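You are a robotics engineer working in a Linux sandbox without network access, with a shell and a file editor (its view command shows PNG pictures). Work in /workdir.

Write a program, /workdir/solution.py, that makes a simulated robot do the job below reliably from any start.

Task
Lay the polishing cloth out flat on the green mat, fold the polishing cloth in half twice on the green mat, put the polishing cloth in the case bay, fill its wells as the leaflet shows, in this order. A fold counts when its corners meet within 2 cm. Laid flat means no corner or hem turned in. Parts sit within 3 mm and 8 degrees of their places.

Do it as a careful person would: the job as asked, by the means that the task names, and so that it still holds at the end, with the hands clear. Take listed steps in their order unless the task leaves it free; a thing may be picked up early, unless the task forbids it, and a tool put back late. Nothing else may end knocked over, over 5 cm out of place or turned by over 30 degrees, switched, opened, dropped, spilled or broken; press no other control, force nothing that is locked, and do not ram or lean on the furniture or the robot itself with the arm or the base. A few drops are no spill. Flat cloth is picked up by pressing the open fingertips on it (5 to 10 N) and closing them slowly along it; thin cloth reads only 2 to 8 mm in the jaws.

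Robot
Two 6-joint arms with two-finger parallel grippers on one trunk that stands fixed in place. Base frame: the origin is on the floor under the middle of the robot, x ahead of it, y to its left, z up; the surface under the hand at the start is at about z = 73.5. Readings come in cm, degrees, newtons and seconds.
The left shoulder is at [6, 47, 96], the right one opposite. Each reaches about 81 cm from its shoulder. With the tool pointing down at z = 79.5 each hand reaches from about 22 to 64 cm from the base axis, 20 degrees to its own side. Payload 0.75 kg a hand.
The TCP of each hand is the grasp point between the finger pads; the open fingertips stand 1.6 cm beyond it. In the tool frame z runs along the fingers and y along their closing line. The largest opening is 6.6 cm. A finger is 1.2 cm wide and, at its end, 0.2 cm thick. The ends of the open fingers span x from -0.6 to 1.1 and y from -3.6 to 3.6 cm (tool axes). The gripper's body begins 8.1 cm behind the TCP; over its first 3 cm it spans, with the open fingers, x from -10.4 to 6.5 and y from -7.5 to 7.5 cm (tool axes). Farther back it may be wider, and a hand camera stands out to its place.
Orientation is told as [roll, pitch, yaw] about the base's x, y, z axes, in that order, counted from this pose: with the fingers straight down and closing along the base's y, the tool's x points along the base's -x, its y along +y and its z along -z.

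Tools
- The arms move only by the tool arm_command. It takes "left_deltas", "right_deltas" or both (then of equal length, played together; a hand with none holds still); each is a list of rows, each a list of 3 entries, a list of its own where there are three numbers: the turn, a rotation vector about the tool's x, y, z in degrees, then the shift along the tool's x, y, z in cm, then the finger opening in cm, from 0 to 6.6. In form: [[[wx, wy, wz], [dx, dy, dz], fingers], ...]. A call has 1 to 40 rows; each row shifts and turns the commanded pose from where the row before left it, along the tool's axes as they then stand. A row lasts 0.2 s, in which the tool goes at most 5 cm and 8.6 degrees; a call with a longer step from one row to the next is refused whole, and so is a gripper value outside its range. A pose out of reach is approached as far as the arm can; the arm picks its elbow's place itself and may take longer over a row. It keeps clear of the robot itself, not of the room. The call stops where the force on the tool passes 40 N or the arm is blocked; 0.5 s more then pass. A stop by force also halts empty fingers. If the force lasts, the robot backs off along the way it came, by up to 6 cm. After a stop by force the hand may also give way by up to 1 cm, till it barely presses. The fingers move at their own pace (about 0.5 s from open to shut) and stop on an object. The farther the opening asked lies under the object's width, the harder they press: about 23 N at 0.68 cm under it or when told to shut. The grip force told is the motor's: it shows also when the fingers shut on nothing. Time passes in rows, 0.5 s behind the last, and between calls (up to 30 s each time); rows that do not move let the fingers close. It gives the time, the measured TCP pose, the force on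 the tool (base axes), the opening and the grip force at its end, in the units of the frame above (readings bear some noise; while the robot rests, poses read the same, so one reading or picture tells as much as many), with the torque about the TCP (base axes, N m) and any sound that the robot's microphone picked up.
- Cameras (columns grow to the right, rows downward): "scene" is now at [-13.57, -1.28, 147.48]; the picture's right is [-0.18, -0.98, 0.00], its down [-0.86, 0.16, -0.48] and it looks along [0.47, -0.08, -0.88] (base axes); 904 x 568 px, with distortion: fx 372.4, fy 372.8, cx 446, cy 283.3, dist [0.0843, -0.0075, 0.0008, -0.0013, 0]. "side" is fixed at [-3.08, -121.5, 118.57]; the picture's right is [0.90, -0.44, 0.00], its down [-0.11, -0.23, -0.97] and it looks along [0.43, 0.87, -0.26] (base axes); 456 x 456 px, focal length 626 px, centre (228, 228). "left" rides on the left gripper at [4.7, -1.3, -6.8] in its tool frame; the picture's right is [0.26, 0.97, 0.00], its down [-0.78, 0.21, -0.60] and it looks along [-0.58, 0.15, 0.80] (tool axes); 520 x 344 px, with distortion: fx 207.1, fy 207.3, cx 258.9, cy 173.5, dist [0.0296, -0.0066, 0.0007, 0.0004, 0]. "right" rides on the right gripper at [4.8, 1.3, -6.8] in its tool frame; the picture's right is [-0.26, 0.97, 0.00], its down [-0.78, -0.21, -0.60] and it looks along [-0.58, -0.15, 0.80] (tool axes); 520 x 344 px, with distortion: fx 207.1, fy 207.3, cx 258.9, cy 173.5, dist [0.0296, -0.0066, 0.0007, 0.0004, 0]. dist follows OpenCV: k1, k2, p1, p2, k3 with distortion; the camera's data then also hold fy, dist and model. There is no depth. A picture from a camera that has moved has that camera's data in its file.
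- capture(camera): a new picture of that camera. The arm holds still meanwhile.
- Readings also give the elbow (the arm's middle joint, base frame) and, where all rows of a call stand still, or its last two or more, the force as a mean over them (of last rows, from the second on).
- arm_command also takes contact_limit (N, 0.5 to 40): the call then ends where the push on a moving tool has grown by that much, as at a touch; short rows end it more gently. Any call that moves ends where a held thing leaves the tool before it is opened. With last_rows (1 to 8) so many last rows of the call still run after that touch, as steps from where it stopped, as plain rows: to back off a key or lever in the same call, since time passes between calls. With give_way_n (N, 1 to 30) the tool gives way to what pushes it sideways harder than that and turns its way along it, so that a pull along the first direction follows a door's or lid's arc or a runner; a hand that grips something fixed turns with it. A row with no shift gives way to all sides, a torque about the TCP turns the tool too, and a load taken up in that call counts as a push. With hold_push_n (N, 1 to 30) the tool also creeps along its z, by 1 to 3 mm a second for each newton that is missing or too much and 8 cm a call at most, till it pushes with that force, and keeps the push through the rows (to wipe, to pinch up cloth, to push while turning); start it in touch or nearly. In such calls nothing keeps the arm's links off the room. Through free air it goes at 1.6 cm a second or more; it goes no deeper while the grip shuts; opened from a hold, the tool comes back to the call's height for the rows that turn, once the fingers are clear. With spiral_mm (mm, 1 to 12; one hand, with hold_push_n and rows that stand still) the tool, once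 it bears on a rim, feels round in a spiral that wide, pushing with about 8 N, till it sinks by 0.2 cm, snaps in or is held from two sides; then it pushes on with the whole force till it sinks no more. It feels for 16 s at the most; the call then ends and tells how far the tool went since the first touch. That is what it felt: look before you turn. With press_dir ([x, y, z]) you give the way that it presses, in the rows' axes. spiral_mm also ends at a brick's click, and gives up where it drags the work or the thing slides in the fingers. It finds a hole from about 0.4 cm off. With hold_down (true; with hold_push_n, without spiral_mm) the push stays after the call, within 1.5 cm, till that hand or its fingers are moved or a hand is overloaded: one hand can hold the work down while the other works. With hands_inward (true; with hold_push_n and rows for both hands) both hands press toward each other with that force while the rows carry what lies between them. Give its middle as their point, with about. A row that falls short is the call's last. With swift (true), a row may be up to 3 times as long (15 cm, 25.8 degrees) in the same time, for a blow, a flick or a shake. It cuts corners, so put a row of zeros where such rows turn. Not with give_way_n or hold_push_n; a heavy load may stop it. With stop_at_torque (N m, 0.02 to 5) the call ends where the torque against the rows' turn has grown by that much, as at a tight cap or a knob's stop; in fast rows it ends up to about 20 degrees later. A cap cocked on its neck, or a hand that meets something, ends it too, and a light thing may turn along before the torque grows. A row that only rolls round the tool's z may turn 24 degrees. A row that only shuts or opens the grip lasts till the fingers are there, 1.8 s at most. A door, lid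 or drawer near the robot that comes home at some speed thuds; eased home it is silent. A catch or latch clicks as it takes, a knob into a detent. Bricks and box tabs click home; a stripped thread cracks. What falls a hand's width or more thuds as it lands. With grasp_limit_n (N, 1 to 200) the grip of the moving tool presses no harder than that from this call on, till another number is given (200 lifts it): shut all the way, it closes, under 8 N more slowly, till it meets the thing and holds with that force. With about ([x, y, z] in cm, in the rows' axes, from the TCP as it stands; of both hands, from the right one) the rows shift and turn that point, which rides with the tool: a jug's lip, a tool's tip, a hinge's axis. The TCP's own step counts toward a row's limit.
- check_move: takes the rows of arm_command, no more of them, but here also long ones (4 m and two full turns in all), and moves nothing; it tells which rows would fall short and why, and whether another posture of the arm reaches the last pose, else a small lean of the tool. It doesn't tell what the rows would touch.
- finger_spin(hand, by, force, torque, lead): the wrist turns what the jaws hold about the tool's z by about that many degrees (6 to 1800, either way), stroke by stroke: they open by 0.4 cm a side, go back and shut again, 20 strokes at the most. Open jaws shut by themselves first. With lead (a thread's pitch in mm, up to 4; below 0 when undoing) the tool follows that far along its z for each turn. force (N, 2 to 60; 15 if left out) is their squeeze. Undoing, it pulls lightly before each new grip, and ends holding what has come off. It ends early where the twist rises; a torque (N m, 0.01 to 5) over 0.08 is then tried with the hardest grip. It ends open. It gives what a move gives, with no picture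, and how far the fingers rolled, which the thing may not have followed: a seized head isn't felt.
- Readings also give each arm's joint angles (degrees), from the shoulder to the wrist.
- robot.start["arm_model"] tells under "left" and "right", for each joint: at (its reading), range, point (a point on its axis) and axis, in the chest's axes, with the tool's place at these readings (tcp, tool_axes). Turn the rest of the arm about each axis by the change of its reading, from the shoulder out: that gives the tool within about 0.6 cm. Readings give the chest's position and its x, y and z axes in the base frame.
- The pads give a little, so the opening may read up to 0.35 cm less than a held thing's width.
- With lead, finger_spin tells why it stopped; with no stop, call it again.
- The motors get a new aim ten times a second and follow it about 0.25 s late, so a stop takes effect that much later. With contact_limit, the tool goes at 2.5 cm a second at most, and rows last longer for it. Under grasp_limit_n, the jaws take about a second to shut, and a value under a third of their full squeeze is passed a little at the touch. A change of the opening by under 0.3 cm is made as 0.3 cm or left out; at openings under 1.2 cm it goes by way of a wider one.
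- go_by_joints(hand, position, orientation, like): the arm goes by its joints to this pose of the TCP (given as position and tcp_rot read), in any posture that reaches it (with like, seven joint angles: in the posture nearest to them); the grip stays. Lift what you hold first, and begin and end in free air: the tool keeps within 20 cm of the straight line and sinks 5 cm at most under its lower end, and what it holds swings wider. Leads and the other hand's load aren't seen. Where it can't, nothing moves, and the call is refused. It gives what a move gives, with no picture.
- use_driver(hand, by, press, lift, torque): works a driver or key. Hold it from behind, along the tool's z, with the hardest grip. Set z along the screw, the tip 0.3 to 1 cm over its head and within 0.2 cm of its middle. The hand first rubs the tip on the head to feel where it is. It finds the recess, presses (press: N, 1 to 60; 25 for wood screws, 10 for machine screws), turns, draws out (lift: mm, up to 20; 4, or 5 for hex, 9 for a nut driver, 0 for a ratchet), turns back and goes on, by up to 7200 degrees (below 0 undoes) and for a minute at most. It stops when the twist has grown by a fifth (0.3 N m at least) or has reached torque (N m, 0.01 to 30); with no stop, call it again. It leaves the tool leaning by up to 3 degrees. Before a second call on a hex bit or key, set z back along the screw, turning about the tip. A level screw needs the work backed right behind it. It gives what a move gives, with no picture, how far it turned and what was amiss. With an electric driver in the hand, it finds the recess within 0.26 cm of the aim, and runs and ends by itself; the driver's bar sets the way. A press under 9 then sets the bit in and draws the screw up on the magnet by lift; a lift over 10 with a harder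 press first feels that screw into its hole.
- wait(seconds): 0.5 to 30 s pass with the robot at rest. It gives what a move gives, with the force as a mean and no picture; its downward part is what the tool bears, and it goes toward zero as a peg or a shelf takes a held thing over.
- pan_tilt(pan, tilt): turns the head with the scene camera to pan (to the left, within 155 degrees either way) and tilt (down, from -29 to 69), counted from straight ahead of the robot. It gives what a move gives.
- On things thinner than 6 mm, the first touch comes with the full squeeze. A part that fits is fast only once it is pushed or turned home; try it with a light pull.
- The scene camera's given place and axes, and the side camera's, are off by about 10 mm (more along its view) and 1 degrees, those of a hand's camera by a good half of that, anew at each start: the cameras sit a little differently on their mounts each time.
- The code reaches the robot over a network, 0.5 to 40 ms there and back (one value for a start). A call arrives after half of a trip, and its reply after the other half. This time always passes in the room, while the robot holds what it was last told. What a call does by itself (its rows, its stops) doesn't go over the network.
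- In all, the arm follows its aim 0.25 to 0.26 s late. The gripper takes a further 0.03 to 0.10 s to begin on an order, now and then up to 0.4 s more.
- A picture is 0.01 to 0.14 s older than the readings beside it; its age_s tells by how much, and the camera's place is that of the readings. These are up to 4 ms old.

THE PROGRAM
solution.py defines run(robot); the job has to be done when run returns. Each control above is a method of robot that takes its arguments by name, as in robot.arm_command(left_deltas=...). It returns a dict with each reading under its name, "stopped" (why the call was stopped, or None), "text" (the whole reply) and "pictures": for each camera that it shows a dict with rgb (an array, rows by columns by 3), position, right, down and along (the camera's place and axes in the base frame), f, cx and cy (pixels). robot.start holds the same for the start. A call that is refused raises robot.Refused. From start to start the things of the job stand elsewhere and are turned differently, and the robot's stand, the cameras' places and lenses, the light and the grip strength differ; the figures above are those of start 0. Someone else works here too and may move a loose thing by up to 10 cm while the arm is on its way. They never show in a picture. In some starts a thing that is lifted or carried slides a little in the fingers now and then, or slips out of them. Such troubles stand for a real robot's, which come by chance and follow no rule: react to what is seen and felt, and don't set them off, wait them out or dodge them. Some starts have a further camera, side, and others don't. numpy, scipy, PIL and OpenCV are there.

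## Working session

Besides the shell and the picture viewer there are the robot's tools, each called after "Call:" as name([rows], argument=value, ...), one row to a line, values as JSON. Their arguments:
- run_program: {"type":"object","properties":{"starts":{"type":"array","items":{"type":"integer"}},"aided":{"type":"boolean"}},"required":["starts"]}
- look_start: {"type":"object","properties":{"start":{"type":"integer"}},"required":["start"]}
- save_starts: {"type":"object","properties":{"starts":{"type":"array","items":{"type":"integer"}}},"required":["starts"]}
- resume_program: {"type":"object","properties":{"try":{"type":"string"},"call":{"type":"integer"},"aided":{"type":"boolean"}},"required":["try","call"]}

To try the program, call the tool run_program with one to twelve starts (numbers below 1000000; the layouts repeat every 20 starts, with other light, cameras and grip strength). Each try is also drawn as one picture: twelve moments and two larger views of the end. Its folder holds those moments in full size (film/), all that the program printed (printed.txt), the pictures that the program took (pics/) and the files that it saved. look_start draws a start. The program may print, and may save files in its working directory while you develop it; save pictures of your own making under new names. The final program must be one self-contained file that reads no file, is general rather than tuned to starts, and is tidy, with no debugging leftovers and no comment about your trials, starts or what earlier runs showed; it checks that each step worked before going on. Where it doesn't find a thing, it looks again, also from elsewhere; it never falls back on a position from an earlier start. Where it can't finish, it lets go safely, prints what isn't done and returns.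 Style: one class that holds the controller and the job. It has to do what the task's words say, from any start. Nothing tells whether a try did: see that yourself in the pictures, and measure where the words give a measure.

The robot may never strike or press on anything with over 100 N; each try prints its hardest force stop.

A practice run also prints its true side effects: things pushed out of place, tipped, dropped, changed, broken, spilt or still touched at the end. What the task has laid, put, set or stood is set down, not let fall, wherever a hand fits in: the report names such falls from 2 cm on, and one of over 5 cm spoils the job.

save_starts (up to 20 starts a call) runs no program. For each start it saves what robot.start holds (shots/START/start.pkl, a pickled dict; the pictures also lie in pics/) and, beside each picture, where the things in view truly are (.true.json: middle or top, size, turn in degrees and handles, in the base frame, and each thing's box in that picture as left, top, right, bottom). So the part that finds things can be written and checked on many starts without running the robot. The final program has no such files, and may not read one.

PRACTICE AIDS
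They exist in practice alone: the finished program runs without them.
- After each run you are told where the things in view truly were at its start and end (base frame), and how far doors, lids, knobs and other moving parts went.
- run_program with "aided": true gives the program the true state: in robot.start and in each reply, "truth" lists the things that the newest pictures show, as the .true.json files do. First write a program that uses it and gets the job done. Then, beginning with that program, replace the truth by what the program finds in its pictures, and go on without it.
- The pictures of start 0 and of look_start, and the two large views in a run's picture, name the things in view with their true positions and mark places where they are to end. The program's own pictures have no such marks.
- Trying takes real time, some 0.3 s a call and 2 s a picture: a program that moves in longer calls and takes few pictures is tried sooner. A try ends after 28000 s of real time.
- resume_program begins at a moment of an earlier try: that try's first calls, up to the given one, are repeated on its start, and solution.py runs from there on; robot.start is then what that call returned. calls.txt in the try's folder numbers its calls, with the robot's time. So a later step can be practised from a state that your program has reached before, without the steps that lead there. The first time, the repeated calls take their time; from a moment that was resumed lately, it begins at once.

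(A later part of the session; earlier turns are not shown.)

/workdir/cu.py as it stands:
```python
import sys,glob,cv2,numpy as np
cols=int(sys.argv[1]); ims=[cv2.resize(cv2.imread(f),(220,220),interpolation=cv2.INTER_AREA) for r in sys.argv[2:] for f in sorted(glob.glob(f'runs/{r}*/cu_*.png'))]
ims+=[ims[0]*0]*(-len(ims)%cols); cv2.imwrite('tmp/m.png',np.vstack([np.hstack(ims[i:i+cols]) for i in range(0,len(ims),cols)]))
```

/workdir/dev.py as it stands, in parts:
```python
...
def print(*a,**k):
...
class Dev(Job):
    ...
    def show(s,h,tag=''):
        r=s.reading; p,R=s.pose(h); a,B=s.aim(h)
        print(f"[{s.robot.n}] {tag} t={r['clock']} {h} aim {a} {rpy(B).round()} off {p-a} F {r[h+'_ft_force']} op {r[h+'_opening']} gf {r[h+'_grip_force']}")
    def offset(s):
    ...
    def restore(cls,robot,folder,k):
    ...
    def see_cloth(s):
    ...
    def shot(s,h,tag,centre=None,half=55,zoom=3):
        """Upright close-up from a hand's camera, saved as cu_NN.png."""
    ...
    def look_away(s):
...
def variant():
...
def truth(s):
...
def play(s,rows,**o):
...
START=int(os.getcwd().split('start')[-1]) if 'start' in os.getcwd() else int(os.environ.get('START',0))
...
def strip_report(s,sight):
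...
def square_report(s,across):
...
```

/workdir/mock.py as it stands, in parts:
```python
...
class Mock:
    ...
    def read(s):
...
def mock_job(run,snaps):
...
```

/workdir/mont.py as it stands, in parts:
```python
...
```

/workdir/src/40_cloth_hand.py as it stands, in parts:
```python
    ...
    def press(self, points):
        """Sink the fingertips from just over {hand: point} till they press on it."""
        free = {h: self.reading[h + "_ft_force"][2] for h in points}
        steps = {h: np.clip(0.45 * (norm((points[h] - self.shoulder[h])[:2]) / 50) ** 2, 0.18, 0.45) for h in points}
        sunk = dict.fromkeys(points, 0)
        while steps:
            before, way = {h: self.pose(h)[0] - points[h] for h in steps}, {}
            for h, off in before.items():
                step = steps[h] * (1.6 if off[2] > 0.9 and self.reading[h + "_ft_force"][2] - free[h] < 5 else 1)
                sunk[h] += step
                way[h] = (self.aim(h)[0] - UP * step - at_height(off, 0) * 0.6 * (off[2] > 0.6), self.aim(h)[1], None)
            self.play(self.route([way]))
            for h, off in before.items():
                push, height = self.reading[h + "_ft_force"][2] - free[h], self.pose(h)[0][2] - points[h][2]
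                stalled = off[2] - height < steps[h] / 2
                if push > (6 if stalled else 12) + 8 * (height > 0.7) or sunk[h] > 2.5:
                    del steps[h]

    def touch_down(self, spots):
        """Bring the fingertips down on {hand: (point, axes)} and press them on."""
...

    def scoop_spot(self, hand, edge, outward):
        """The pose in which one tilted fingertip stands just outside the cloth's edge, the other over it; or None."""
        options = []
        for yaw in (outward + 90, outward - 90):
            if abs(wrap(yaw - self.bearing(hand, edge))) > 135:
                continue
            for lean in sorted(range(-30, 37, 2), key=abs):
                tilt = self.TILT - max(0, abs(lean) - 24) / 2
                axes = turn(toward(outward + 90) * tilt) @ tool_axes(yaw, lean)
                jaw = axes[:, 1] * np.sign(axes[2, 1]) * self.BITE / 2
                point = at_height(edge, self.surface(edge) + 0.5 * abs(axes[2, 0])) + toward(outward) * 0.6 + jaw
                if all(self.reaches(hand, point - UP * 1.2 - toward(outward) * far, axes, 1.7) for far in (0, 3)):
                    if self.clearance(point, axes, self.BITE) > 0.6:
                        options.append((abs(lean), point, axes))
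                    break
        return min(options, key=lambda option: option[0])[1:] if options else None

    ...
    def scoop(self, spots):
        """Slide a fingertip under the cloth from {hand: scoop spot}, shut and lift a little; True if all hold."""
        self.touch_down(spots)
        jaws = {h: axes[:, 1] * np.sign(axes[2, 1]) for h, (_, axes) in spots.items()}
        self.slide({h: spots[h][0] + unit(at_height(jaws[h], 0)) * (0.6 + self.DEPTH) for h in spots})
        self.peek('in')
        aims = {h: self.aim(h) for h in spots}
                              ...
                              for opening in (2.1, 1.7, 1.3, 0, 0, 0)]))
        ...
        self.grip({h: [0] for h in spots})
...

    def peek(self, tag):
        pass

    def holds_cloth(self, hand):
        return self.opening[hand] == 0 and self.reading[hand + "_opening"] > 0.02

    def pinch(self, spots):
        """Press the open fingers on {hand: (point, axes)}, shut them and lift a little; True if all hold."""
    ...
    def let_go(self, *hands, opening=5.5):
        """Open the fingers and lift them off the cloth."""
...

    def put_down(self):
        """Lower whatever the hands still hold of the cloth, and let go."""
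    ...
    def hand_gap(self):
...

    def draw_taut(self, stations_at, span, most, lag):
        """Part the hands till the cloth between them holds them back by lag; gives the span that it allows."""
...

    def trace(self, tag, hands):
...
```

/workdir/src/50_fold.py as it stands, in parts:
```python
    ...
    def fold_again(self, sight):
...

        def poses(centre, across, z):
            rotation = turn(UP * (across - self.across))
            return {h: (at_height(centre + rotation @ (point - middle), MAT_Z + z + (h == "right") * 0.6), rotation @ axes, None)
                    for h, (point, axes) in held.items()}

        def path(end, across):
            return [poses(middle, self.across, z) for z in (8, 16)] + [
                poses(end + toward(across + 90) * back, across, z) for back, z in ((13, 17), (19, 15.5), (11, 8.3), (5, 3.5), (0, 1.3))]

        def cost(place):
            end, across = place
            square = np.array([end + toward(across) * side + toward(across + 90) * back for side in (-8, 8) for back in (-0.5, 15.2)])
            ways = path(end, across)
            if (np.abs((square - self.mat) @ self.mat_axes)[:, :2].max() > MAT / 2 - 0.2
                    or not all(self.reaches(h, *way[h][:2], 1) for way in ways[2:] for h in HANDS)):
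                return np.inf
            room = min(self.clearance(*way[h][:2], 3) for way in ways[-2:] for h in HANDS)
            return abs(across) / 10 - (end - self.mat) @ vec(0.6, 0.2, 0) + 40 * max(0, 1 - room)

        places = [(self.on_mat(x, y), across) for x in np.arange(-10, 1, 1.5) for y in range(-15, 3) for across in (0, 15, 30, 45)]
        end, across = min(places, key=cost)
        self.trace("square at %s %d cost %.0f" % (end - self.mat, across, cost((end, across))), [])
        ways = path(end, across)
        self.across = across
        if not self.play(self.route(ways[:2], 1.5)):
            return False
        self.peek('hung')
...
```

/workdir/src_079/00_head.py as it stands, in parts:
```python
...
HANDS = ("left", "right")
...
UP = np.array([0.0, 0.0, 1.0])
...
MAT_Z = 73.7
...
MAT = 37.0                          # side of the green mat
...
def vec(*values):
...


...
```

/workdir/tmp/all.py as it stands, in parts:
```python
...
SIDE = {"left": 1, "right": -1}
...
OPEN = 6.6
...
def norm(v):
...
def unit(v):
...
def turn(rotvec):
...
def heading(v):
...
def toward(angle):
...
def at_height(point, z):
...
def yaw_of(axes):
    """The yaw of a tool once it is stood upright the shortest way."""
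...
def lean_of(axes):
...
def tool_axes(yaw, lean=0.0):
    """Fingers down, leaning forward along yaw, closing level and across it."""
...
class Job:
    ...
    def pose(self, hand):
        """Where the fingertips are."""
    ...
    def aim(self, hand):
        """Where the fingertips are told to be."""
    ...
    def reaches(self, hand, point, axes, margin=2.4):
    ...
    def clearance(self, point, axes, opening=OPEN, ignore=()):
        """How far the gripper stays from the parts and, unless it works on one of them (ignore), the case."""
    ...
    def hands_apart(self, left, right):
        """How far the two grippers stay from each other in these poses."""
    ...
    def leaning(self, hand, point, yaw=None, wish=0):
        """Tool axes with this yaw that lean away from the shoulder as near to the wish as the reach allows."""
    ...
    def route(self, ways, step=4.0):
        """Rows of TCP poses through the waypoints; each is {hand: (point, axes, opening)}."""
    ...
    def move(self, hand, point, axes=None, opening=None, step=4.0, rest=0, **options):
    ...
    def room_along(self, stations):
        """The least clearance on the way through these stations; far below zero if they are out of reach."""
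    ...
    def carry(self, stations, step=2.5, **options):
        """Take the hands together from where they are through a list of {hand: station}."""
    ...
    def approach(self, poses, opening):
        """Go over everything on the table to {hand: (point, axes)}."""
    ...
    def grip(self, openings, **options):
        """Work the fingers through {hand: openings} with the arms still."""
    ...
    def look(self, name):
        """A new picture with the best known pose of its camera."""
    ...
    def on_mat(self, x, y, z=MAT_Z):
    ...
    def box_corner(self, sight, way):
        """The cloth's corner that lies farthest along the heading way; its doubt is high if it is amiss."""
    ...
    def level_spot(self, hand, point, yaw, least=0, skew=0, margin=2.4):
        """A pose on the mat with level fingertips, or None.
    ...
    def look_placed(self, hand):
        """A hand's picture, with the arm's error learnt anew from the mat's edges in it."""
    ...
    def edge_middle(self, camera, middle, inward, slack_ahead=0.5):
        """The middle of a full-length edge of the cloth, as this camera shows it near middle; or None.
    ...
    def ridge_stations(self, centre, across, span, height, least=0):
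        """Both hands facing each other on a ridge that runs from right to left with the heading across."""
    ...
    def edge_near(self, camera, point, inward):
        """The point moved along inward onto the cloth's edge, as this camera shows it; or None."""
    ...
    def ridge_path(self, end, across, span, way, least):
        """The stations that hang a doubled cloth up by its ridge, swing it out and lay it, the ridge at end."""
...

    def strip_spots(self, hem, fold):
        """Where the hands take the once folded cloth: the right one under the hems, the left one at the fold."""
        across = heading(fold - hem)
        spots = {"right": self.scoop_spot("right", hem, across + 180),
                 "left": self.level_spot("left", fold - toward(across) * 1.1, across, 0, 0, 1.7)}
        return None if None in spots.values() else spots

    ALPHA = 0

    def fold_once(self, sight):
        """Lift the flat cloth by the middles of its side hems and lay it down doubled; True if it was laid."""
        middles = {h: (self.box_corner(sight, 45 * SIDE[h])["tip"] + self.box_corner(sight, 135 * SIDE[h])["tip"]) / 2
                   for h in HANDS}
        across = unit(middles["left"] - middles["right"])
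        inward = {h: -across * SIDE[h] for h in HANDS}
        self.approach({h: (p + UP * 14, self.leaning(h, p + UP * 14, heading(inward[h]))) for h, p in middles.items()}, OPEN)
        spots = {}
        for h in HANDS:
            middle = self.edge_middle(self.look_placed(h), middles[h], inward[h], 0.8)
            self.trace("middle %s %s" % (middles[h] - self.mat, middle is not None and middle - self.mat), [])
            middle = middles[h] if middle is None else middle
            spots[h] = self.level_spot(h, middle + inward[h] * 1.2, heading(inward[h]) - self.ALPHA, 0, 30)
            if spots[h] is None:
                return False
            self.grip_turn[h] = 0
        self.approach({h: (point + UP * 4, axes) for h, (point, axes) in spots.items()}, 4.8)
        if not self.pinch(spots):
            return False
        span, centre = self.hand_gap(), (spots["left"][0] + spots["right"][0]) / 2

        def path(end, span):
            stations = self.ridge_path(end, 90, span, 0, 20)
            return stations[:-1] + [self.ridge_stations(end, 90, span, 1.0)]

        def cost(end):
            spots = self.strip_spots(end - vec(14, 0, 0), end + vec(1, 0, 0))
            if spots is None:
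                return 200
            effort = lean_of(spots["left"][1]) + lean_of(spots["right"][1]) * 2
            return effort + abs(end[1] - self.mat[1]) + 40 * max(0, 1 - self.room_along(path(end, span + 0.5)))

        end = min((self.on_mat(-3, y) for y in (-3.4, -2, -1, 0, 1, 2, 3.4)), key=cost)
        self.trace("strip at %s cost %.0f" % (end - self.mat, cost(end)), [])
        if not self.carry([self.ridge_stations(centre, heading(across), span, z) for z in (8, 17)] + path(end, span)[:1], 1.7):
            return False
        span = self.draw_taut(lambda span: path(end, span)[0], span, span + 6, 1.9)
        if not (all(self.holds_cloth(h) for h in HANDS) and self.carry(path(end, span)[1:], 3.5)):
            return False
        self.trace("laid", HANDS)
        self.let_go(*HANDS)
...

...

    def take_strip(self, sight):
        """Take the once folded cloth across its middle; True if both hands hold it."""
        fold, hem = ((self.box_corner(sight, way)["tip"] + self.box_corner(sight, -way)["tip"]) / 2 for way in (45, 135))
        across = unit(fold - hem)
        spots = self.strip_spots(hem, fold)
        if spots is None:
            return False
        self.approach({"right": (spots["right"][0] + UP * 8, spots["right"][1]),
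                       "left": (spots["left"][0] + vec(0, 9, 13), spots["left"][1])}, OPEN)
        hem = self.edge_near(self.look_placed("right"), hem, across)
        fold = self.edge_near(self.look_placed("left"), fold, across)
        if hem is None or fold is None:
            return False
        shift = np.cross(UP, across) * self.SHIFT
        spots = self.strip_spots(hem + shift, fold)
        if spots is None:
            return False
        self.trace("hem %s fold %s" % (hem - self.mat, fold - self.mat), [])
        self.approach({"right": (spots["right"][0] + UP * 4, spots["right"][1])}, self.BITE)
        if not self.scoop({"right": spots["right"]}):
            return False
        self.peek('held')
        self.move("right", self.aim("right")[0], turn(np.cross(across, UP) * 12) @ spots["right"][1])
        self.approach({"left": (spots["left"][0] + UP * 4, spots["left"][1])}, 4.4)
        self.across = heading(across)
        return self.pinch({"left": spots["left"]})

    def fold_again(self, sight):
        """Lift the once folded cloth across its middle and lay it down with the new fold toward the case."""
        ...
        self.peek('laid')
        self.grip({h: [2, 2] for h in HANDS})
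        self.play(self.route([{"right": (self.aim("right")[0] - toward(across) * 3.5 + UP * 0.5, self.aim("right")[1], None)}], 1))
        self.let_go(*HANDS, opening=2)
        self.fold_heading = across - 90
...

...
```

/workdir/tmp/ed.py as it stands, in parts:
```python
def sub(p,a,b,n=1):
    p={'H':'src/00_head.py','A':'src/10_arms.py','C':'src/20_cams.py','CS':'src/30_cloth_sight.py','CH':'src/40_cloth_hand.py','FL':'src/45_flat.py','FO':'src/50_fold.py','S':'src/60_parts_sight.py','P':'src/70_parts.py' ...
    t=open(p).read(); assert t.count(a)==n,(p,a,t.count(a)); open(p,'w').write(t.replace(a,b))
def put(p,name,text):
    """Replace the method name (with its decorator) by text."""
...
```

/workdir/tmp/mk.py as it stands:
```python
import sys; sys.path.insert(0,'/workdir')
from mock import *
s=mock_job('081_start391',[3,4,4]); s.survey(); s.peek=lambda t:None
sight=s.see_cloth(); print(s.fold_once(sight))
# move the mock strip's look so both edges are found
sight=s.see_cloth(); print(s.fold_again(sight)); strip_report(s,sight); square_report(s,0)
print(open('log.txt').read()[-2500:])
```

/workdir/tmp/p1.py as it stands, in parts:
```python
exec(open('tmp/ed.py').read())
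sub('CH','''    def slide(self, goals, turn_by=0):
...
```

```bash
cd /workdir && cat > tmp/p2.py <<'EOF'
exec(open('tmp/ed.py').read())
t=open('src/50_fold.py').read()
a=t.index('        def poses(centre, across, z):'); b=t.index("        self.trace(\"square at")
t=t[:a]+'''        def poses(centre, across, z):
            rotation, way = turn(UP * (across - self.across)), {}
            for h, (point, axes) in held.items():
                point = at_height(centre + rotation @ (point - middle), MAT_Z + z + (h == "right") * 0.6)
                rolled = (turn(toward(across) * roll) @ rotation @ axes for roll in sorted(range(-45, 46, 3), key=abs))
                way[h] = (point, next((axes for axes in rolled if self.reaches(h, point, axes, 1.7)), None), None)
            return way

        def path(end, across):
            return [poses(middle, self.across, z) for z in (8, 16)] + [
                poses(end + toward(across + 90) * back, across, z) for back, z in ((13, 17), (19, 15.5), (11, 8.3), (5, 3.5), (0, 1.3))]

        def cost(place):
            end, across = place
            square = np.array([end + toward(across) * side + toward(across + 90) * back for side in (-8, 8) for back in (-0.5, 15.2)])
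            if np.abs((square - self.mat) @ self.mat_axes)[:, :2].max() > MAT / 2 - 0.2:
                return np.inf
            ways = path(end, across)
            if any(way[h][1] is None for way in ways for h in HANDS):
                return np.inf
            room = min(self.clearance(*way[h][:2], 3) for way in ways[-2:] for h in HANDS)
            return abs(across) / 10 + lean_of(ways[-1]["left"][1]) / 4 - (end - self.mat) @ vec(0.4, 0.1, 0) + 40 * max(0, 1 - room)

        places = [(self.on_mat(x, y), across) for x in np.arange(-9, 1, 1.5) for y in range(-14, 3, 2) for across in (0, 15, 30, 45)]
        end, across = min(places, key=cost)
'''+t[b:]
open('src/50_fold.py','w').write(t)
EOF
python3 - < tmp/p2.py; time python3 - < tmp/mk.py 2>&1 | cut -c1-220 | tail -5
```

```text
[62] square at [-3.   -0.02  0.  ] 30 cost 4 t=55
[65] laid t=58 | l at [2.3 2.1 2. ] lag [-0.1  0.9 -0.7] yaw 30 lean 1 F [0, 0, 0] op 0.2 gf 0 | r at [-8.  -2.4  2.9] lag [-0.2 -0.7 -1. ] yaw 120 lean 41 F [0, 0, 0] op 0.2 gf 0
R fold1 top-lower left [ 0.1 -0.5  0.7] right [-0.2 -0.6  0.1] hem [-4.6 -1.9  0.3] sides [15.2 30.4] #1
R square along [ 0.1 -0.1 -0.3  0.2] out [ 14.9 -14.4 -15.   14.4] z [0.1 0.1 0.2 0.8] SPREAD 29.90 #1

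real	0m3.973s
user	0m4.383s
sys	0m0.186s
```

Call:
resume_program(try="081_start391", call=100, aided=true)

```text
start 391: the program ran to its end; ended at 235 s after 85 calls; force stops 0; side effects: none; picture: runs/085_start391/film.png
truly, at the start (base frame, cm): polishing cloth middle [51.0, 36.2, 75.2], its own corners [[56.3, 41.8, 74.3], [47.6, 38.7, 73.6], [40.8, 27.7, 73.9], [62.0, 33.2, 73.6]], 28% lying open; green mat top [51.0, 11.0, 73.7], turned -90.0 degrees; case bay top [56.5, -20.0, 73.9], turned -90.0 degrees; lens spray middle [39.1, -21.0, 77.9], turned -94.0 degrees; dust blower middle [41.4, -31.5, 77.9], turned 17.0 degrees; swab tube middle [43.1, -42.2, 77.3], turned -54.0 degrees; dusting brush middle [41.6, -13.8, 77.1], turned -69.0 degrees; grease pot middle [49.8, -44.0, 75.3], turned 5.0 degrees; colour filter middle [32.0, -37.3, 75.1], turned -30.0 degrees; colour filter middle [35.0, -28.5, 75.1], turned -117.0 degrees
truly, at the end (base frame, cm): polishing cloth middle [42.7, 11.6, 74.9], its own corners [[33.1, 16.3, 73.8], [36.1, 12.1, 73.8], [36.1, 13.5, 73.8], [35.7, 15.3, 73.8]], 24% lying open; green mat top [51.0, 11.0, 73.7], turned -90.0 degrees; case bay top [56.5, -20.0, 73.9], turned -90.0 degrees; lens spray middle [39.1, -21.0, 77.9], turned -94.0 degrees; dust blower middle [41.4, -31.5, 77.9], turned 17.0 degrees; swab tube middle [43.1, -42.2, 77.3], turned -54.0 degrees; dusting brush middle [41.6, -13.8, 77.1], turned -69.0 degrees; grease pot middle [49.8, -44.0, 75.3], turned 5.0 degrees; colour filter middle [32.0, -37.3, 75.1], turned -30.0 degrees; colour filter middle [35.0, -28.5, 75.1], turned -117.0 degrees; narrow copper plate middle [37.0, -44.5, 74.9], turned -90.0 degrees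; wide copper plate middle [37.0, -49.5, 74.9], turned -90.0 degrees; wide copper plate middle [37.0, -56.3, 74.9], turned -90.0 degrees; plate rest middle [37.0, -53.5, 74.1], turned 0.0 degrees; narrow copper plate middle [37.0, -61.7, 74.9], turned -90.0 degrees; lower cell frame middle [47.0, -55.0, 74.1], turned -90.0 degrees
```

```bash
cd /workdir && cat > lg2.sh <<'EOF'
#!/bin/bash
cat runs/$1*/log.txt | grep -v '^    area' | sed 's/ F \[[^]]*\]//g; s/ gf [0-9.]*//g; s/ t=[0-9.]*//; s/  */ /g' | cut -c1-${2:-200}
EOF
chmod +x lg2.sh; ./lg2.sh 085; rm -f tmp/m.png; python3 cu.py 6 085; cp tmp/m.png tmp/m2.png; python3 tw.py 3 0.6 085_start391:4_6; python3 -c "
import cv2,numpy as np
a,b=cv2.imread('tmp/m2.png'),cv2.imread('tmp/m.png'); w=max(a.shape[1],b.shape[1]); p=lambda i:np.pad(i,((0,0),(0,w-i.shape[1]),(0,0))); cv2.imwrite('tmp/m.png',np.vstack([p(a),p(b)]))"
```

```text
[102] SNAP 4 see [[-18.0, 14.2, 0.1], [-16.5, -14.9, 0.2], [12.7, -13.8, 0.1], [11.5, 15.4, 0.6]] top 74.4 open 0.98
[104] edge 29.54
[104] middle [-3.01 14.98 0.1 ] [-3.18 14.48 0.1 ]
[105] edge 29.44
[105] middle [ -1.29 -14.36 0.1 ] [ -1.61 -14.9 0.1 ]
[118] pinch | l at [-3.4 13.1 1.9] lag [0.3 0.2 0.8] yaw -87 lean 1 op 0.27 | r at [ -2.3 -13.7 1. ] lag [0.7 0. 1.8] yaw 93 lean 15 op 0.29
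[118] strip at [-2.98 -2.02 0. ] cost 59
[125] laid | l at [-3.2 11.1 1.3] lag [ 0.3 0.4 -0.3] yaw -90 lean 1 op 0.27 | r at [ -3.4 -15. 1.1] lag [ 0.4 -0.5 -0.1] yaw 90 lean 4 op 0.29
[129] SNAP 5 see [[-16.4, 13.0, 0.2], [-16.5, -16.5, 0.1], [-14.0, -17.5, 0.6], [-15.7, 11.9, 0.1]] top 75.6 open 0.49
R fold1 top-lower left [-0.7 1.1 0.1] right [ 2.5 -1. 0.5] hem [-15.6 -2.3 0.2] sides [16.2 30.6] #5
[132] hem [-17.09 -1.57 0.1 ] fold [-2.22 -2.24 0.1 ]
[148] slid 1.5,11 1.4,6 1.4,12 1.3,10 1.3,9 1.3,7 0.9,9 | r at [-14.2 -2.2 0.8] lag [ 3.2 -2.8 -0.9] yaw 92 lean 30 op 2.6
[152] scoop | r at [-11.5 -4.6 1.3] lag [0.2 0.5 1.5] yaw 89 lean 28 op 0.47
[166] pinch | l at [-3.7 -1.9 1.4] lag [ 0.4 -0.3 1.3] yaw -2 lean 2 op 0.19
[166] apart 0.1 | l at [-3.7 -1.9 1.4] lag [ 0.4 -0.3 1.3] yaw -2 lean 2 op 0.19 | r at [-11.4 -4.3 1.8] lag [0.1 0.2 1. ] yaw 91 lean 40 op 0.47
[166] square at [-5.97 -4.05 0. ] 15 cost 4
R hung [[-8.6, -0.2, -10.0], [-8.3, -7.8, -9.3], [-7.0, -7.7, -10.7], [-6.6, 0.2, -11.2]]
[173] laid | l at [-2.4 -2.1 1.6] lag [-0.1 0.2 -0.3] yaw 15 lean 1 op 0.19 | r at [-9.8 -5.9 1. ] lag [ 0.3 -0.3 0.9] yaw 109 lean 40 op 0.47
R laid [[-11.6, 9.3, -1.2], [-8.7, 5.2, -1.2], [-8.6, 6.6, -1.2], [-9.2, 8.3, -1.2]]
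[183] SNAP 6 see [[-17.9, 5.3, 0.1], [-14.9, 1.1, 0.1], [-14.9, 2.5, 0.1], [-15.3, 4.3, 0.1]] top 77.4 open 0.24
R True
R square along [-1.6 0.3 0.6 0.7] out [ 2.5 -2.3 -1. 0.8] z [0.1 0.1 0.1 0.1] SPREAD 5.16 #6Traceback (most recent call last):
  File "/workdir/tw.py", line 14, in <module>
    mont(ims,int(sys.argv[1]),float(sys.argv[2]),'tmp/m.png')
    ~~~~^^^^^^^^^^^^^^^^^^^^^^^^^^^^^^^^^^^^^^^^^^^^^^^^^^^^^
  File "/workdir/mont.py", line 9, in mont
    H=max(i.shape[0] for i in ims);W=max(i.shape[1] for i in ims)
ValueError: max() iterable argument is empty
```

View /workdir/tmp/m.png

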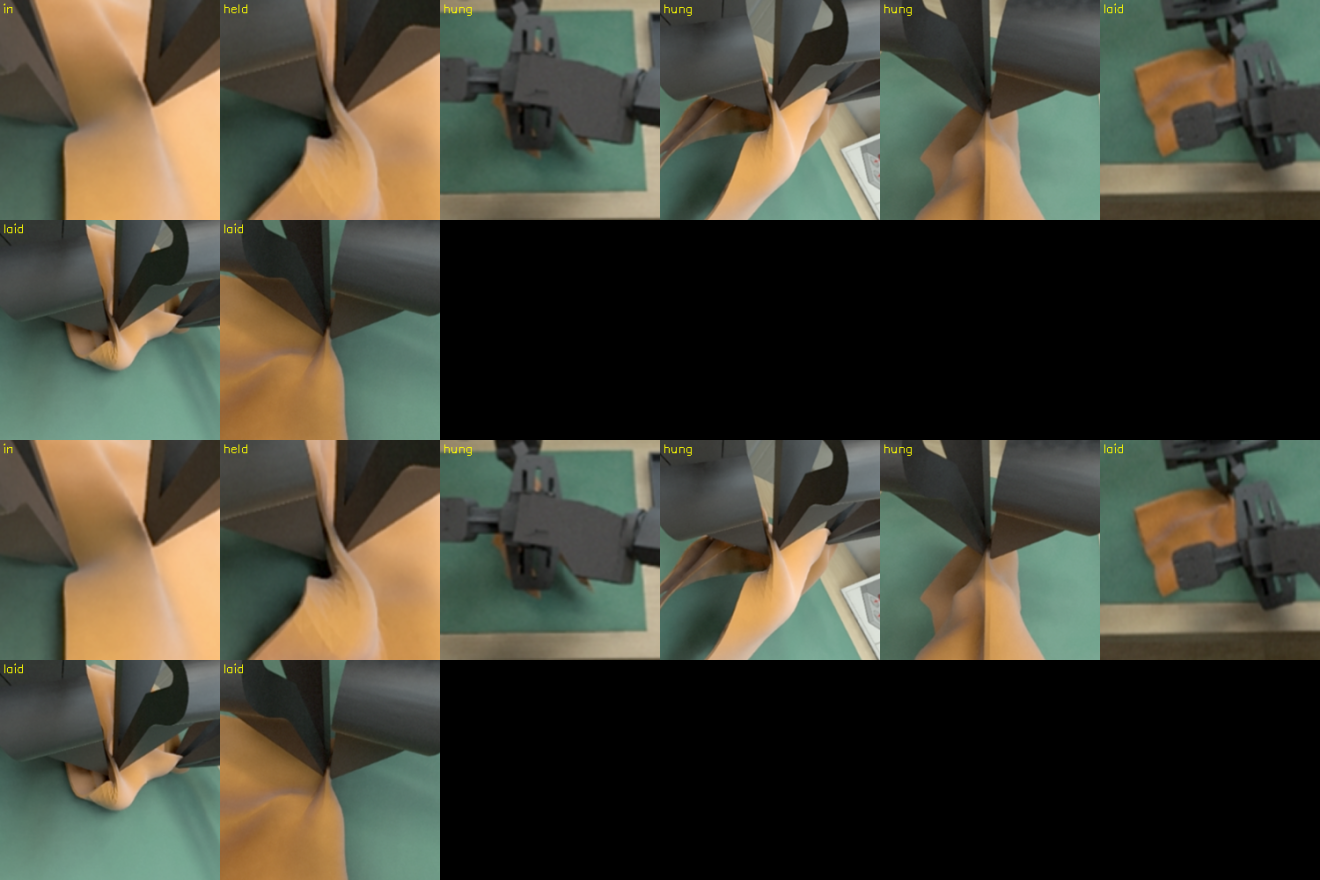

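```bash
cd /workdir && cat tw.py; ls runs/085*/ | head -30
```

```text
# python3 tw.py cols scale run[:k,k..] ... -> wide top views
import sys,glob,cv2
from mont import mont
ims=[]
for a in sys.argv[3:]:
    r,*k=a.split(':'); f=sorted(glob.glob(f'runs/{r}/top_*.png'))
    if k:
        idx=[]
        for t in k[0].split(','):
            idx+=list(range(int(t.split('_')[0]),int(t.split('_')[1])+1)) if '_' in t else [int(t)]
        f=[f[i] for i in idx if -len(f)<=i<len(f)]
    for x in f:
        im=cv2.imread(x)[25:400,30:540].copy(); cv2.putText(im,r.split('start')[1]+' '+x[-6:-4],(3,24),0,.9,(0,255,255),2); ims.append(im)
mont(ims,int(sys.argv[1]),float(sys.argv[2]),'tmp/m.png')
calls.txt
cu_00.png
cu_01.png
cu_02.png
cu_03.png
cu_04.png
cu_05.png
cu_06.png
cu_07.png
film
film.png
log.txt
pics
printed.txt
snap_04.pkl
snap_05.pkl
snap_06.pkl
solution.py
state_04.pkl
state_05.pkl
state_06.pkl
top_04.png
top_05.png
top_06.png
```

```bash
cd /workdir && cat > vw.py <<'EOF'
# python3 vw.py cols RUN... : close-ups and mat-centred top views (all but the first) in one sheet
import sys,glob,cv2,numpy as np
cols=int(sys.argv[1]); ims=[]; S=220
for r in sys.argv[2:]:
    r,*k=r.split(':')
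    for d in sorted(glob.glob(f'runs/{r}*')):
        tops=sorted(glob.glob(d+'/top_*.png')); cus=sorted(glob.glob(d+'/cu_*.png'))
        if k and k[0]: tops=[tops[int(i)] for i in k[0].split(',') if -len(tops)<=int(i)<len(tops)]
        if len(k)>1: cus=[cus[int(i)] for i in k[1].split(',') if i and int(i)<len(cus)]
        for f in tops:
            im=cv2.resize(cv2.imread(f)[25:375,193:543],(S,S),interpolation=cv2.INTER_AREA); cv2.putText(im,d[5:8]+'/'+d.split('start')[1]+' '+f[-6:-4],(3,14),0,.45,(0,255,255)); ims.append(im)
        ims+=[cv2.resize(cv2.imread(f),(S,S),interpolation=cv2.INTER_AREA) for f in cus]
ims+=[ims[0]*0]*(-len(ims)%cols); cv2.imwrite('tmp/m.png',np.vstack([np.hstack(ims[i:i+cols]) for i in range(0,len(ims),cols)]))
EOF
python3 vw.py 3 085:0,1,2:
```

```text
(no output)
```

View /workdir/tmp/m.png

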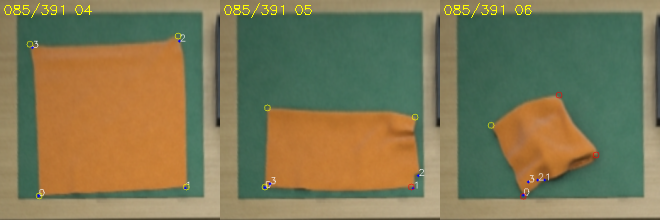

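```bash
cd /workdir && rm -f tmp/var_* && cp solution.py tmp/exp_fold.py && cat > solution.py <<'EOF'
import sys; sys.path.insert(0,'/workdir')
from dev import *
from dev import print
import traceback
def attempt(s,y,tilt,lean,w=2.6,P=2.0,depth=0.9):
    h='right'; hem=vec(s.mat[0]-16.8,s.mat[1]+y,MAT_Z); inw=vec(1,0,0)
    A=turn(vec(0,-tilt,0))@tool_axes(90,lean); jaw=A[:,1]*np.sign(A[2,1])
    spot=lambda hem:at_height(hem,MAT_Z+0.5*abs(A[2,0]))-inw*0.5+jaw*w/2
    p=spot(hem); print('reach',s.reaches(h,p-UP,A,1.7))
    s.approach({h:(p+UP*8,tool_axes(70,30))},OPEN); s.move(h,p+UP*8,A,rest=1); s.look_placed(h)
    if not s.move(h,p+UP*4,A,w,rest=1): return
    e=s.edge_near(s.look(h),hem,inw); p=spot(e if e is not None else hem)
    before=truth(s); s.touch_down({h:(p,A)})
    start,(a,B)=s.pose(h)[0],s.aim(h); log=['off %s lag %s F %s'%((start-p).round(1),(a-start).round(1),s.reading[h+'_ft_force'])]; up=0; last=None
    for i in range(12):
        d=s.pose(h)[0]-start; gone=d@inw+(start-p)@inw
        log.append('%.1f,%.1f,%.1f F%.0f'%(*d,s.reading[h+'_ft_force'][2]))
        if gone>0.5+depth: break
        if last is not None and gone-last<0.2: up+=0.2
        last=gone; s.move(h,at_height(start,a[2]+up)+inw*(d@inw+P),B,step=0.7)
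    s.shot(h,f'in {tilt} {lean}',half=70)
    s.move(h,at_height(s.pose(h)[0],s.aim(h)[0][2])+inw*0.8,B); a=s.aim(h)[0]
    s.play(s.route([{h:(a-UP*jaw[2]*(w-o)/2*0.5,B,o)} for o in (w-0.5,w-1,0,0,0)])); d=s.pose(h)[0]-start
    s.move(h,at_height(s.pose(h)[0],MAT_Z+5),B,step=0.8,rest=1); after=truth(s)
    print('R y',y,'tilt',tilt,'lean',lean,'|',' | '.join(log),'| end',d.round(1),'op',s.reading[h+'_opening'],'moved',norm(after-before).round(1))
    s.shot(h,'held',half=90)
    s.move(h,at_height(p,MAT_Z+1.6),step=1); s.grip({h:[2,2]}); s.move(h,s.aim(h)[0]-inw*3,step=1); s.move(h,s.aim(h)[0]+UP*9)
def run(robot):
    s=Dev.restore(robot,'085_start391',5); v=variant()
    try:
        attempt(s,-9,48,10); attempt(s,6,40,26); attempt(s,-2,28,12)
    except Exception: print(traceback.format_exc())
    finally: s.look_away()
EOF
python3 - <<'EOF'
import sys; sys.path.insert(0,'/workdir')
from mock import *
s=mock_job('085_start391',[5]); ns={}; exec(open('/workdir/solution.py').read(),ns); ns['attempt'](s,-9,48,10); ns['attempt'](s,6,40,26); print(open('log.txt').read()[-900:])
EOF
```

```text
reach False
R y -9 tilt 48 lean 10 | off [ 0.   0.  -0.9] lag [ 0.2 -0.7 -1.1] F [0, 0, np.float64(3.5)] | 0.0,0.0,0.0 F4 | 1.8,0.7,-0.0 F3 | end [2.5 1.4 0. ] op 0.2 moved [0. 0. 0. 0.]
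reach True
R y 6 tilt 40 lean 26 | off [ 0.   0.  -0.9] lag [ 0.2 -0.7 -1.4] F [0, 0, np.float64(3.8)] | 0.0,0.0,0.0 F4 | 1.8,0.7,-0.0 F4 | end [2.4 1.4 0. ] op 0.2 moved [0. 0. 0. 0.]
```

Call:
resume_program(try="085_start391", call=129, aided=true)

```text
start 391: the program ran to its end; ended at 274 s after 100 calls; force stops 7, the hardest at 57 N; side effects: none; picture: runs/086_start391/film.png
truly, at the start (base frame, cm): polishing cloth middle [51.0, 36.2, 75.2], its own corners [[56.3, 41.8, 74.3], [47.6, 38.7, 73.6], [40.8, 27.7, 73.9], [62.0, 33.2, 73.6]], 28% lying open; green mat top [51.0, 11.0, 73.7], turned -90.0 degrees; case bay top [56.5, -20.0, 73.9], turned -90.0 degrees; lens spray middle [39.1, -21.0, 77.9], turned -94.0 degrees; dust blower middle [41.4, -31.5, 77.9], turned 17.0 degrees; swab tube middle [43.1, -42.2, 77.3], turned -54.0 degrees; dusting brush middle [41.6, -13.8, 77.1], turned -69.0 degrees; grease pot middle [49.8, -44.0, 75.3], turned 5.0 degrees; colour filter middle [32.0, -37.3, 75.1], turned -30.0 degrees; colour filter middle [35.0, -28.5, 75.1], turned -117.0 degrees
truly, at the end (base frame, cm): polishing cloth middle [40.2, 8.5, 74.1], its own corners [[31.7, 20.9, 73.6], [32.6, -2.7, 73.8], [37.0, -6.4, 74.3], [34.9, 19.7, 73.8]], 51% lying open; green mat top [51.0, 11.0, 73.7], turned -90.0 degrees; case bay top [56.5, -20.0, 73.9], turned -90.0 degrees; lens spray middle [39.1, -21.0, 77.9], turned -94.0 degrees; dust blower middle [41.4, -31.5, 77.9], turned 17.0 degrees; swab tube middle [43.1, -42.2, 77.3], turned -54.0 degrees; dusting brush middle [41.6, -13.8, 77.1], turned -69.0 degrees; grease pot middle [49.8, -44.0, 75.3], turned 5.0 degrees; colour filter middle [32.0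, -37.3, 75.1], turned -30.0 degrees; colour filter middle [35.0, -28.5, 75.1], turned -117.0 degrees; narrow copper plate middle [37.0, -44.5, 74.9], turned -90.0 degrees; wide copper plate middle [37.0, -49.5, 74.9], turned -90.0 degrees; wide copper plate middle [37.0, -56.3, 74.9], turned -90.0 degrees; plate rest middle [37.0, -53.5, 74.1], turned 0.0 degrees; narrow copper plate middle [37.0, -61.7, 74.9], turned -90.0 degrees; lower cell frame middle [47.0, -55.0, 74.1], turned -90.0 degrees
```

```bash
cd /workdir && cat runs/086*/log.txt | cut -c1-420; python3 - <<'EOF'
import glob,cv2,numpy as np
ims=[cv2.imread(f) for f in sorted(glob.glob('/workdir/runs/086*/cu_*.png'))]; cv2.imwrite('/workdir/tmp/m.png',np.hstack(ims))
EOF
```

```text
reach False
R y -9 tilt 48 lean 10 | off [ 0.   0.1 -0. ] lag [-0.  -0.1 -0.9] F [-6.6, -16.2, 14.2] | 0.0,0.0,0.0 F14 | 0.3,0.9,0.0 F18 | 0.5,1.2,0.0 F15 | 0.6,1.2,0.0 F12 | 0.6,1.3,0.0 F10 | 0.6,1.3,0.0 F8 | 0.6,1.3,0.0 F6 | 0.6,1.3,0.0 F4 | 0.6,1.3,0.0 F2 | 2.4,0.2,0.1 F-2 | end [3.1 0.3 0.2] op 0.23 moved [1.  3.2 0.  0. ]
  [161] TEXT right hand out of reach, approached as far as the arm can: row 4 (row 4: the arm would meet the robot's body; short by 0.4 cm and 0.0 degrees)
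  [162] TEXT right hand out of reach, approached as far as the arm can: row 1 (row 1: the arm would meet the robot's body; short by 2.6 cm and 0.0 degrees)
reach False
  [178] TEXT right hand out of reach, approached as far as the arm can: row 3 (row 3: joint 2 at its end (1 is at the shoulder); short by 0.8 cm and 0.0 degrees)
  [179] TEXT right hand out of reach, approached as far as the arm can: row 2 (row 2: joint 2 at its end (1 is at the shoulder); short by 0.7 cm and 1.0 degrees)
  [180] TEXT right hand out of reach, approached as far as the arm can: row 2 (row 2: joint 2 at its end (1 is at the shoulder); short by 0.6 cm and 1.0 degrees)
  [181] TEXT right hand out of reach, approached as far as the arm can: row 3 (row 3: joint 2 at its end (1 is at the shoulder); short by 0.7 cm and 1.0 degrees)
  [183] TEXT right hand out of reach, approached as far as the arm can: row 1 (row 1: joint 2 at its end (1 is at the shoulder); short by 0.9 cm and 1.0 degrees)
R y 6 tilt 40 lean 26 | off [-0.1  0.5  0. ] lag [ 0.2 -0.8 -2.6] F [-6.1, -17.4, 13.2] | 0.0,0.0,0.0 F13 | 0.1,1.0,0.0 F13 | 0.2,1.1,0.0 F13 | 0.2,1.1,0.0 F10 | 2.0,0.4,0.0 F4 | end [ 3.5 -0.4 -0.1] op 0.25 moved [5.5 0.1 0.1 3.7]
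reach True
  [206] STOP stopped in row 5 (right hand): the force on the tool passed its limit at 40 N (the readings are from after the stop); the commanded pose is now the measured one
  [207] STOP stopped in row 6 (right hand): the force on the tool passed its limit at 57 N (the readings are from after the stop); the commanded pose is now the measured one
  [208] STOP stopped in row 6 (right hand): the force on the tool passed its limit at 52 N (the readings are from after the stop); the commanded pose is now the measured one
  [209] STOP stopped in row 6 (right hand): the force on the tool passed its limit at 52 N (the readings are from after the stop); the commanded pose is now the measured one
  [210] STOP stopped in row 5 (right hand): the force on the tool passed its limit at 43 N (the readings are from after the stop); the commanded pose is now the measured one
  [212] STOP stopped in row 1 (right hand): the force on the tool passed its limit at 42 N (the readings are from after the stop); the commanded pose is now the measured one
  [219] STOP stopped in row 1 (right hand): the force on the tool passed its limit at 40 N (the readings are from after the stop); the commanded pose is now the measured one
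R y -2 tilt 28 lean 12 | off [ 0.1 -0.1 -0.1] lag [-1.3 -0.  -3.2] F [-5.8, -15.5, 10.2] | 0.0,0.0,0.0 F10 | 0.5,0.7,-0.0 F2 | 0.4,0.7,-0.0 F1 | 0.4,0.7,-0.0 F2 | 0.4,0.9,0.0 F2 | 0.4,0.9,0.0 F1 | 0.5,1.0,-0.0 F28 | 0.4,1.0,-0.0 F1 | 0.5,1.0,-0.0 F24 | 0.5,1.0,-0.0 F22 | 0.5,1.0,-0.0 F21 | 0.5,1.0,-0.0 F19 | end [0.5 1.2 0.3] op 0.15 moved [1.1 0.  0.  0. ]
```

View /workdir/tmp/m.png

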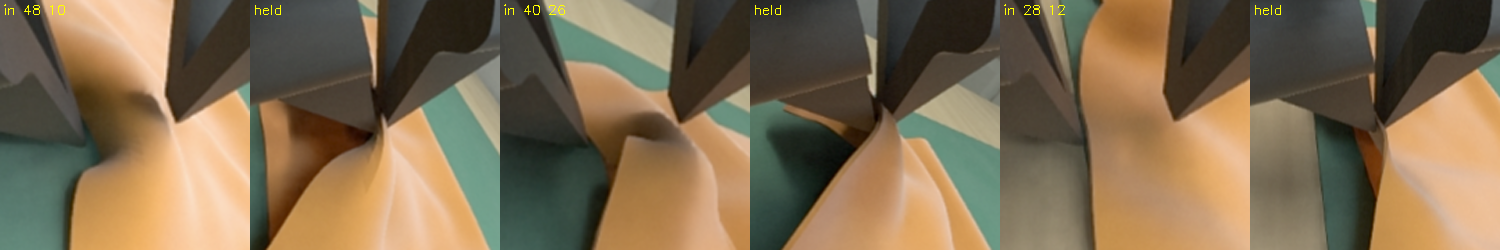

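```bash
cd /workdir && cp -r src src_086 && cat > tmp/p3.py <<'EOF'
exec(open('tmp/ed.py').read())
for n in ('scoop','scoop_spot'): put('CH',n,'')
t=open('src/40_cloth_hand.py').read(); assert 'TILT' not in t
sub('CH','if push > (6 if stalled else 12) + 8 * (height > 0.7) or sunk[h] > 2.5:','if push > (9 if stalled else 14) + 7 * (height > 0.55) or sunk[h] > 2.8:')
put('FO','strip_spots','''    def strip_spots(self, hem, fold):
        """Where the hands take the once folded cloth: the left one on the lower hem, the right one near the fold."""
        across = heading(hem - fold)
        left = self.level_spot("left", hem + toward(across) * (0.58 - self.OVERLAP), across, 0, 0, 1.7)
        options = []
        for skew in (0, 10, 20, 30, 45) if left else ():
            for least in range(18, 43, 4):
                right = self.level_spot("right", fold + toward(across) * 1.5, across + skew, least, 0, 1.7)
                if right:
                    cost = skew + lean_of(right[1]) / 2 + 12 * max(0, 3 - self.hands_apart(left, right))
                    options.append((cost, {"left": left, "right": right}))
        return min(options, key=lambda option: option[0])[1] if options else None

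    OVERLAP, ALPHA, MARGIN, SHIFT = 0.55, 0, 1.0, 0
''')
put('FO','fold_once','''    def fold_once(self, sight):
        """Lift the flat cloth by the middles of its side hems and lay it down doubled; True if it was laid.

        The upper half is left a little short, so that the lower hem can be pinched for the second fold.
        """
        middles = {h: (self.box_corner(sight, 45 * SIDE[h])["tip"] + self.box_corner(sight, 135 * SIDE[h])["tip"]) / 2
                   for h in HANDS}
        across = unit(middles["left"] - middles["right"])
        inward = {h: -across * SIDE[h] for h in HANDS}
        self.approach({h: (p + UP * 14, self.leaning(h, p + UP * 14, heading(inward[h]))) for h, p in middles.items()}, OPEN)
        spots = {}
        for h in HANDS:
            middle = self.edge_middle(self.look_placed(h), middles[h], inward[h], 0.8)
            middle = (middles[h] if middle is None else middle) + np.cross(across, UP) * self.MARGIN / 2
            spots[h] = self.level_spot(h, middle + inward[h] * 1.2, heading(inward[h]) - self.ALPHA, 0, 30)
            if spots[h] is None:
                return False
            self.grip_turn[h] = 0
        for _ in range(3):
            empty = {h: spots[h] for h in HANDS if not self.holds_cloth(h)}
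            self.approach({h: (point + UP * 4, axes) for h, (point, axes) in empty.items()}, 4.8)
            if self.pinch(empty):
                break
        else:
            return False
        span, centre = self.hand_gap(), (spots["left"][0] + spots["right"][0]) / 2

        def path(end, span):
            stations = self.ridge_path(end, 90, span, 180, 20)
            return stations[:-1] + [self.ridge_stations(end, 90, span, 1.0)]

        def cost(end):
            spots = self.strip_spots(end + vec(13.8, 0, 0), end - vec(1.4, 0, 0))
            if spots is None:
                return 200
            effort = lean_of(spots["left"][1]) + lean_of(spots["right"][1]) / 2 + abs(yaw_of(spots["right"][1]))
            off = abs(end[1] - self.mat[1])
            return effort + off + max(0, off - 3) * 8 + 40 * max(0, 1 - self.room_along(path(end, span + 0.5)))

        end = min((vec(max(self.mat[0] - 16.6, 32), self.mat[1] + y, MAT_Z) for y in (-3.6, -3, -2, -1, 0, 1, 2, 3, 3.6)), key=cost)
        self.trace("strip at %s cost %.0f" % (end - self.mat, cost(end)), [])
        if not self.carry([self.ridge_stations(centre, heading(across), span, z) for z in (8, 17)] + path(end, span)[:1], 1.7):
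            return False
        span = self.draw_taut(lambda span: path(end, span)[0], span, span + 6, 1.9)
        if not (all(self.holds_cloth(h) for h in HANDS) and self.carry(path(end, span)[1:], 3.5)):
            return False
        self.trace("laid", HANDS)
        self.let_go(*HANDS)
        return True
''')
put('FO','take_strip','''    def take_strip(self, sight):
        """Pinch the once folded cloth across its middle; True if both hands hold it."""
        hem, fold = ((self.box_corner(sight, way)["tip"] + self.box_corner(sight, -way)["tip"]) / 2 for way in (45, 135))
        across = unit(hem - fold)
        spots = self.strip_spots(hem, fold)
        if spots is None:
            return False

        def hover(height, back=0):
            return {h: (point + UP * height - across * back * (h == "right"), axes) for h, (point, axes) in spots.items()}

        self.approach(hover(13, 4), OPEN)
        seen = {h: self.edge_middle(self.look_placed(h), point, -across * SIDE[h]) for h, point in zip(HANDS, (hem, fold))}
        self.trace("scene %s %s seen %s" % (hem - self.mat, fold - self.mat, [p if p is None else p - self.mat for p in seen.values()]), [])
        hem, fold = (point if seen[h] is None else seen[h] for h, point in zip(HANDS, (hem, fold)))
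        spots = self.strip_spots(hem, fold) or spots
        self.play(self.route([{h: pose + (self.WIDE[h],) for h, pose in hover(4).items()}, {"left": (None, None, None)}], 3))
        hem, fold = self.edge_near(self.look("left"), hem, across), self.edge_near(self.look("right"), fold, across)
        shift = np.cross(UP, across) * self.SHIFT
        spots = None if hem is None or fold is None else self.strip_spots(hem + shift, fold + shift)
        if spots is None:
            return False
        self.trace("hem %s fold %s width %.2f" % (hem - self.mat, fold - self.mat, (hem - fold) @ across), [])
        self.across = heading(across)
        return self.pinch(spots)

    WIDE = {"left": 4.6, "right": 3.8}
''')
sub('CH','''        self.touch_down(spots)
        self.grip({h: [0, 0] for h in spots})''','''        self.touch_down(spots)
        self.trace("down off %s" % [(self.pose(h)[0] - spots[h][0]).round(2) for h in spots], [])
        self.peek("down")
        self.grip({h: [0, 0] for h in spots})''')
sub('CH','    def holds_cloth(self, hand):','    def peek(self, tag):\n        pass\n\n    def holds_cloth(self, hand):') if 'def peek' not in open('src/40_cloth_hand.py').read() else None
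sub('FO',' + (h == "right") * 0.6','')
sub('FO','''        self.grip({h: [2, 2] for h in HANDS})
        self.play(self.route([{"right": (self.aim("right")[0] - toward(across) * 3.5 + UP * 0.5, self.aim("right")[1], None)}], 1))
''','')
EOF
python3 - < tmp/p3.py; grep -n "^    [A-Z]" src/[45]*.py; python3 - < tmp/mk.py 2>&1 | cut -c1-220 | tail -12
cat > solution.py <<'EOF'
import sys; sys.path.insert(0,'/workdir')
from dev import *
from dev import print
import traceback
class X(Dev):
    def peek(s,tag):
        if tag=='down':
            if s.second: s.shot('left',tag,half=80)
        else:
            c=truth(s); p=(s.pose('left')[0]+s.pose('right')[0])/2; print('R',tag,((c-p)).round(1).tolist())
            if tag=='hung': s.shot('left',tag,half=110)
def run(robot):
    s=Dev.restore(robot,'081_start%d'%START,3); s.__class__=X; s.second=False; v=variant(); s.ALPHA=(10,10,0)[v]
    try:
        sight=s.see_cloth()
        if s.fold_once(sight):
            sight=s.see_cloth(); strip_report(s,sight); s.second=True
            ok=s.fold_again(sight); s.put_down(); s.see_cloth(); print('R',ok); square_report(s,s.across)
    except Exception: print(traceback.format_exc())
    finally: s.held=None; s.look_away()
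EOF
rm -f tmp/var_*
```

```text
src/45_flat.py:103:    END, RELEASE = 16, 0
src/50_fold.py:83:    OVERLAP, ALPHA, MARGIN, SHIFT = 0.55, 0, 1.0, 0
src/50_fold.py:161:    WIDE = {"left": 4.6, "right": 3.8}
    area 445 sides 15.2 30.4 over 0.6 | [-19.1 -17.2] y43 a88 b0.5 r16,32 d0.5 | [ -3.8 -16.9] y141 a87 b0.5 r9,15 d0.6 | [-18.9  12.6] y-44 a93 b0.5 r32,16 d0.7 | [-3.7 13.2] y-135 a83 b0.5 r17,32 d0.8
[35] edge 29.80 t=28
[35] scene [-3.75 -1.88  0.1 ] [-19.    -2.28   0.1 ] seen [None, array([-18.73,  -2.34,   0.1 ])] t=28
[38] hem [-3.83 -1.88  0.1 ] fold [-18.74  -2.34   0.1 ] width 14.91 t=29
[47] down off [array([ 0.  , -0.04,  0.  ]), array([ 0.01,  0.05, -0.21])] t=38
[50] pinch t=41 | l at [-3.7 -2.7  3.5] lag [-0.1  0.8 -0.8] yaw 2 lean 1 F [0, 0, 0] op 0.2 gf 0 | r at [-17.1  -1.6   3.9] lag [-0.2 -0.7 -1. ] yaw 1 lean 26 F [0, 0, 0] op 0.2 gf 0
[50] apart 3.2 t=41 | l at [-3.7 -2.7  3.5] lag [-0.1  0.8 -0.8] yaw 2 lean 1 F [0, 0, 0] op 0.2 gf 0 | r at [-17.1  -1.6   3.9] lag [-0.2 -0.7 -1. ] yaw 1 lean 26 F [0, 0, 0] op 0.2 gf 0
[50] square at [-1.5  -0.01  0.  ] 45 cost 5 t=41
[53] laid t=44 | l at [3.3 3.9 2. ] lag [-0.1  0.9 -0.7] yaw 45 lean 1 F [0, 0, 0] op 0.2 gf 0 | r at [-6.1 -4.1  2.3] lag [-0.2 -0.7 -1. ] yaw 45 lean 27 F [0, 0, 0] op 0.2 gf 0
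R fold1 top-lower left [ 0.1 -0.5  0.7] right [-0.2 -0.6  0.1] hem [-4.6 -1.9  0.3] sides [15.2 30.4] #1
R square along [ 0.1 -0.1 -0.3  0.2] out [ 14.9 -14.4 -15.   14.4] z [0.1 0.1 0.2 0.8] SPREAD 29.90 #1
```

```bash
cd /workdir && python3 - <<'EOF'
exec(open('tmp/ed.py').read())
sub('FO','across * back * (h == "right"), axes)','across * back, axes)')
sub('FO','hover(13, 4)','hover(13, 5)')
EOF
python3 - < tmp/mk.py 2>&1 | cut -c1-220 | grep -E "scene|edge"
```

```text
[6] edge 29.56 t=3
[7] edge 29.38 t=3
[34] edge 30.03 t=28
[35] edge 29.77 t=28
[35] scene [-3.75 -1.88  0.1 ] [-19.    -2.28   0.1 ] seen [array([-3.98, -2.01,  0.1 ]), array([-18.73,  -2.32,   0.1 ])] t=28
```

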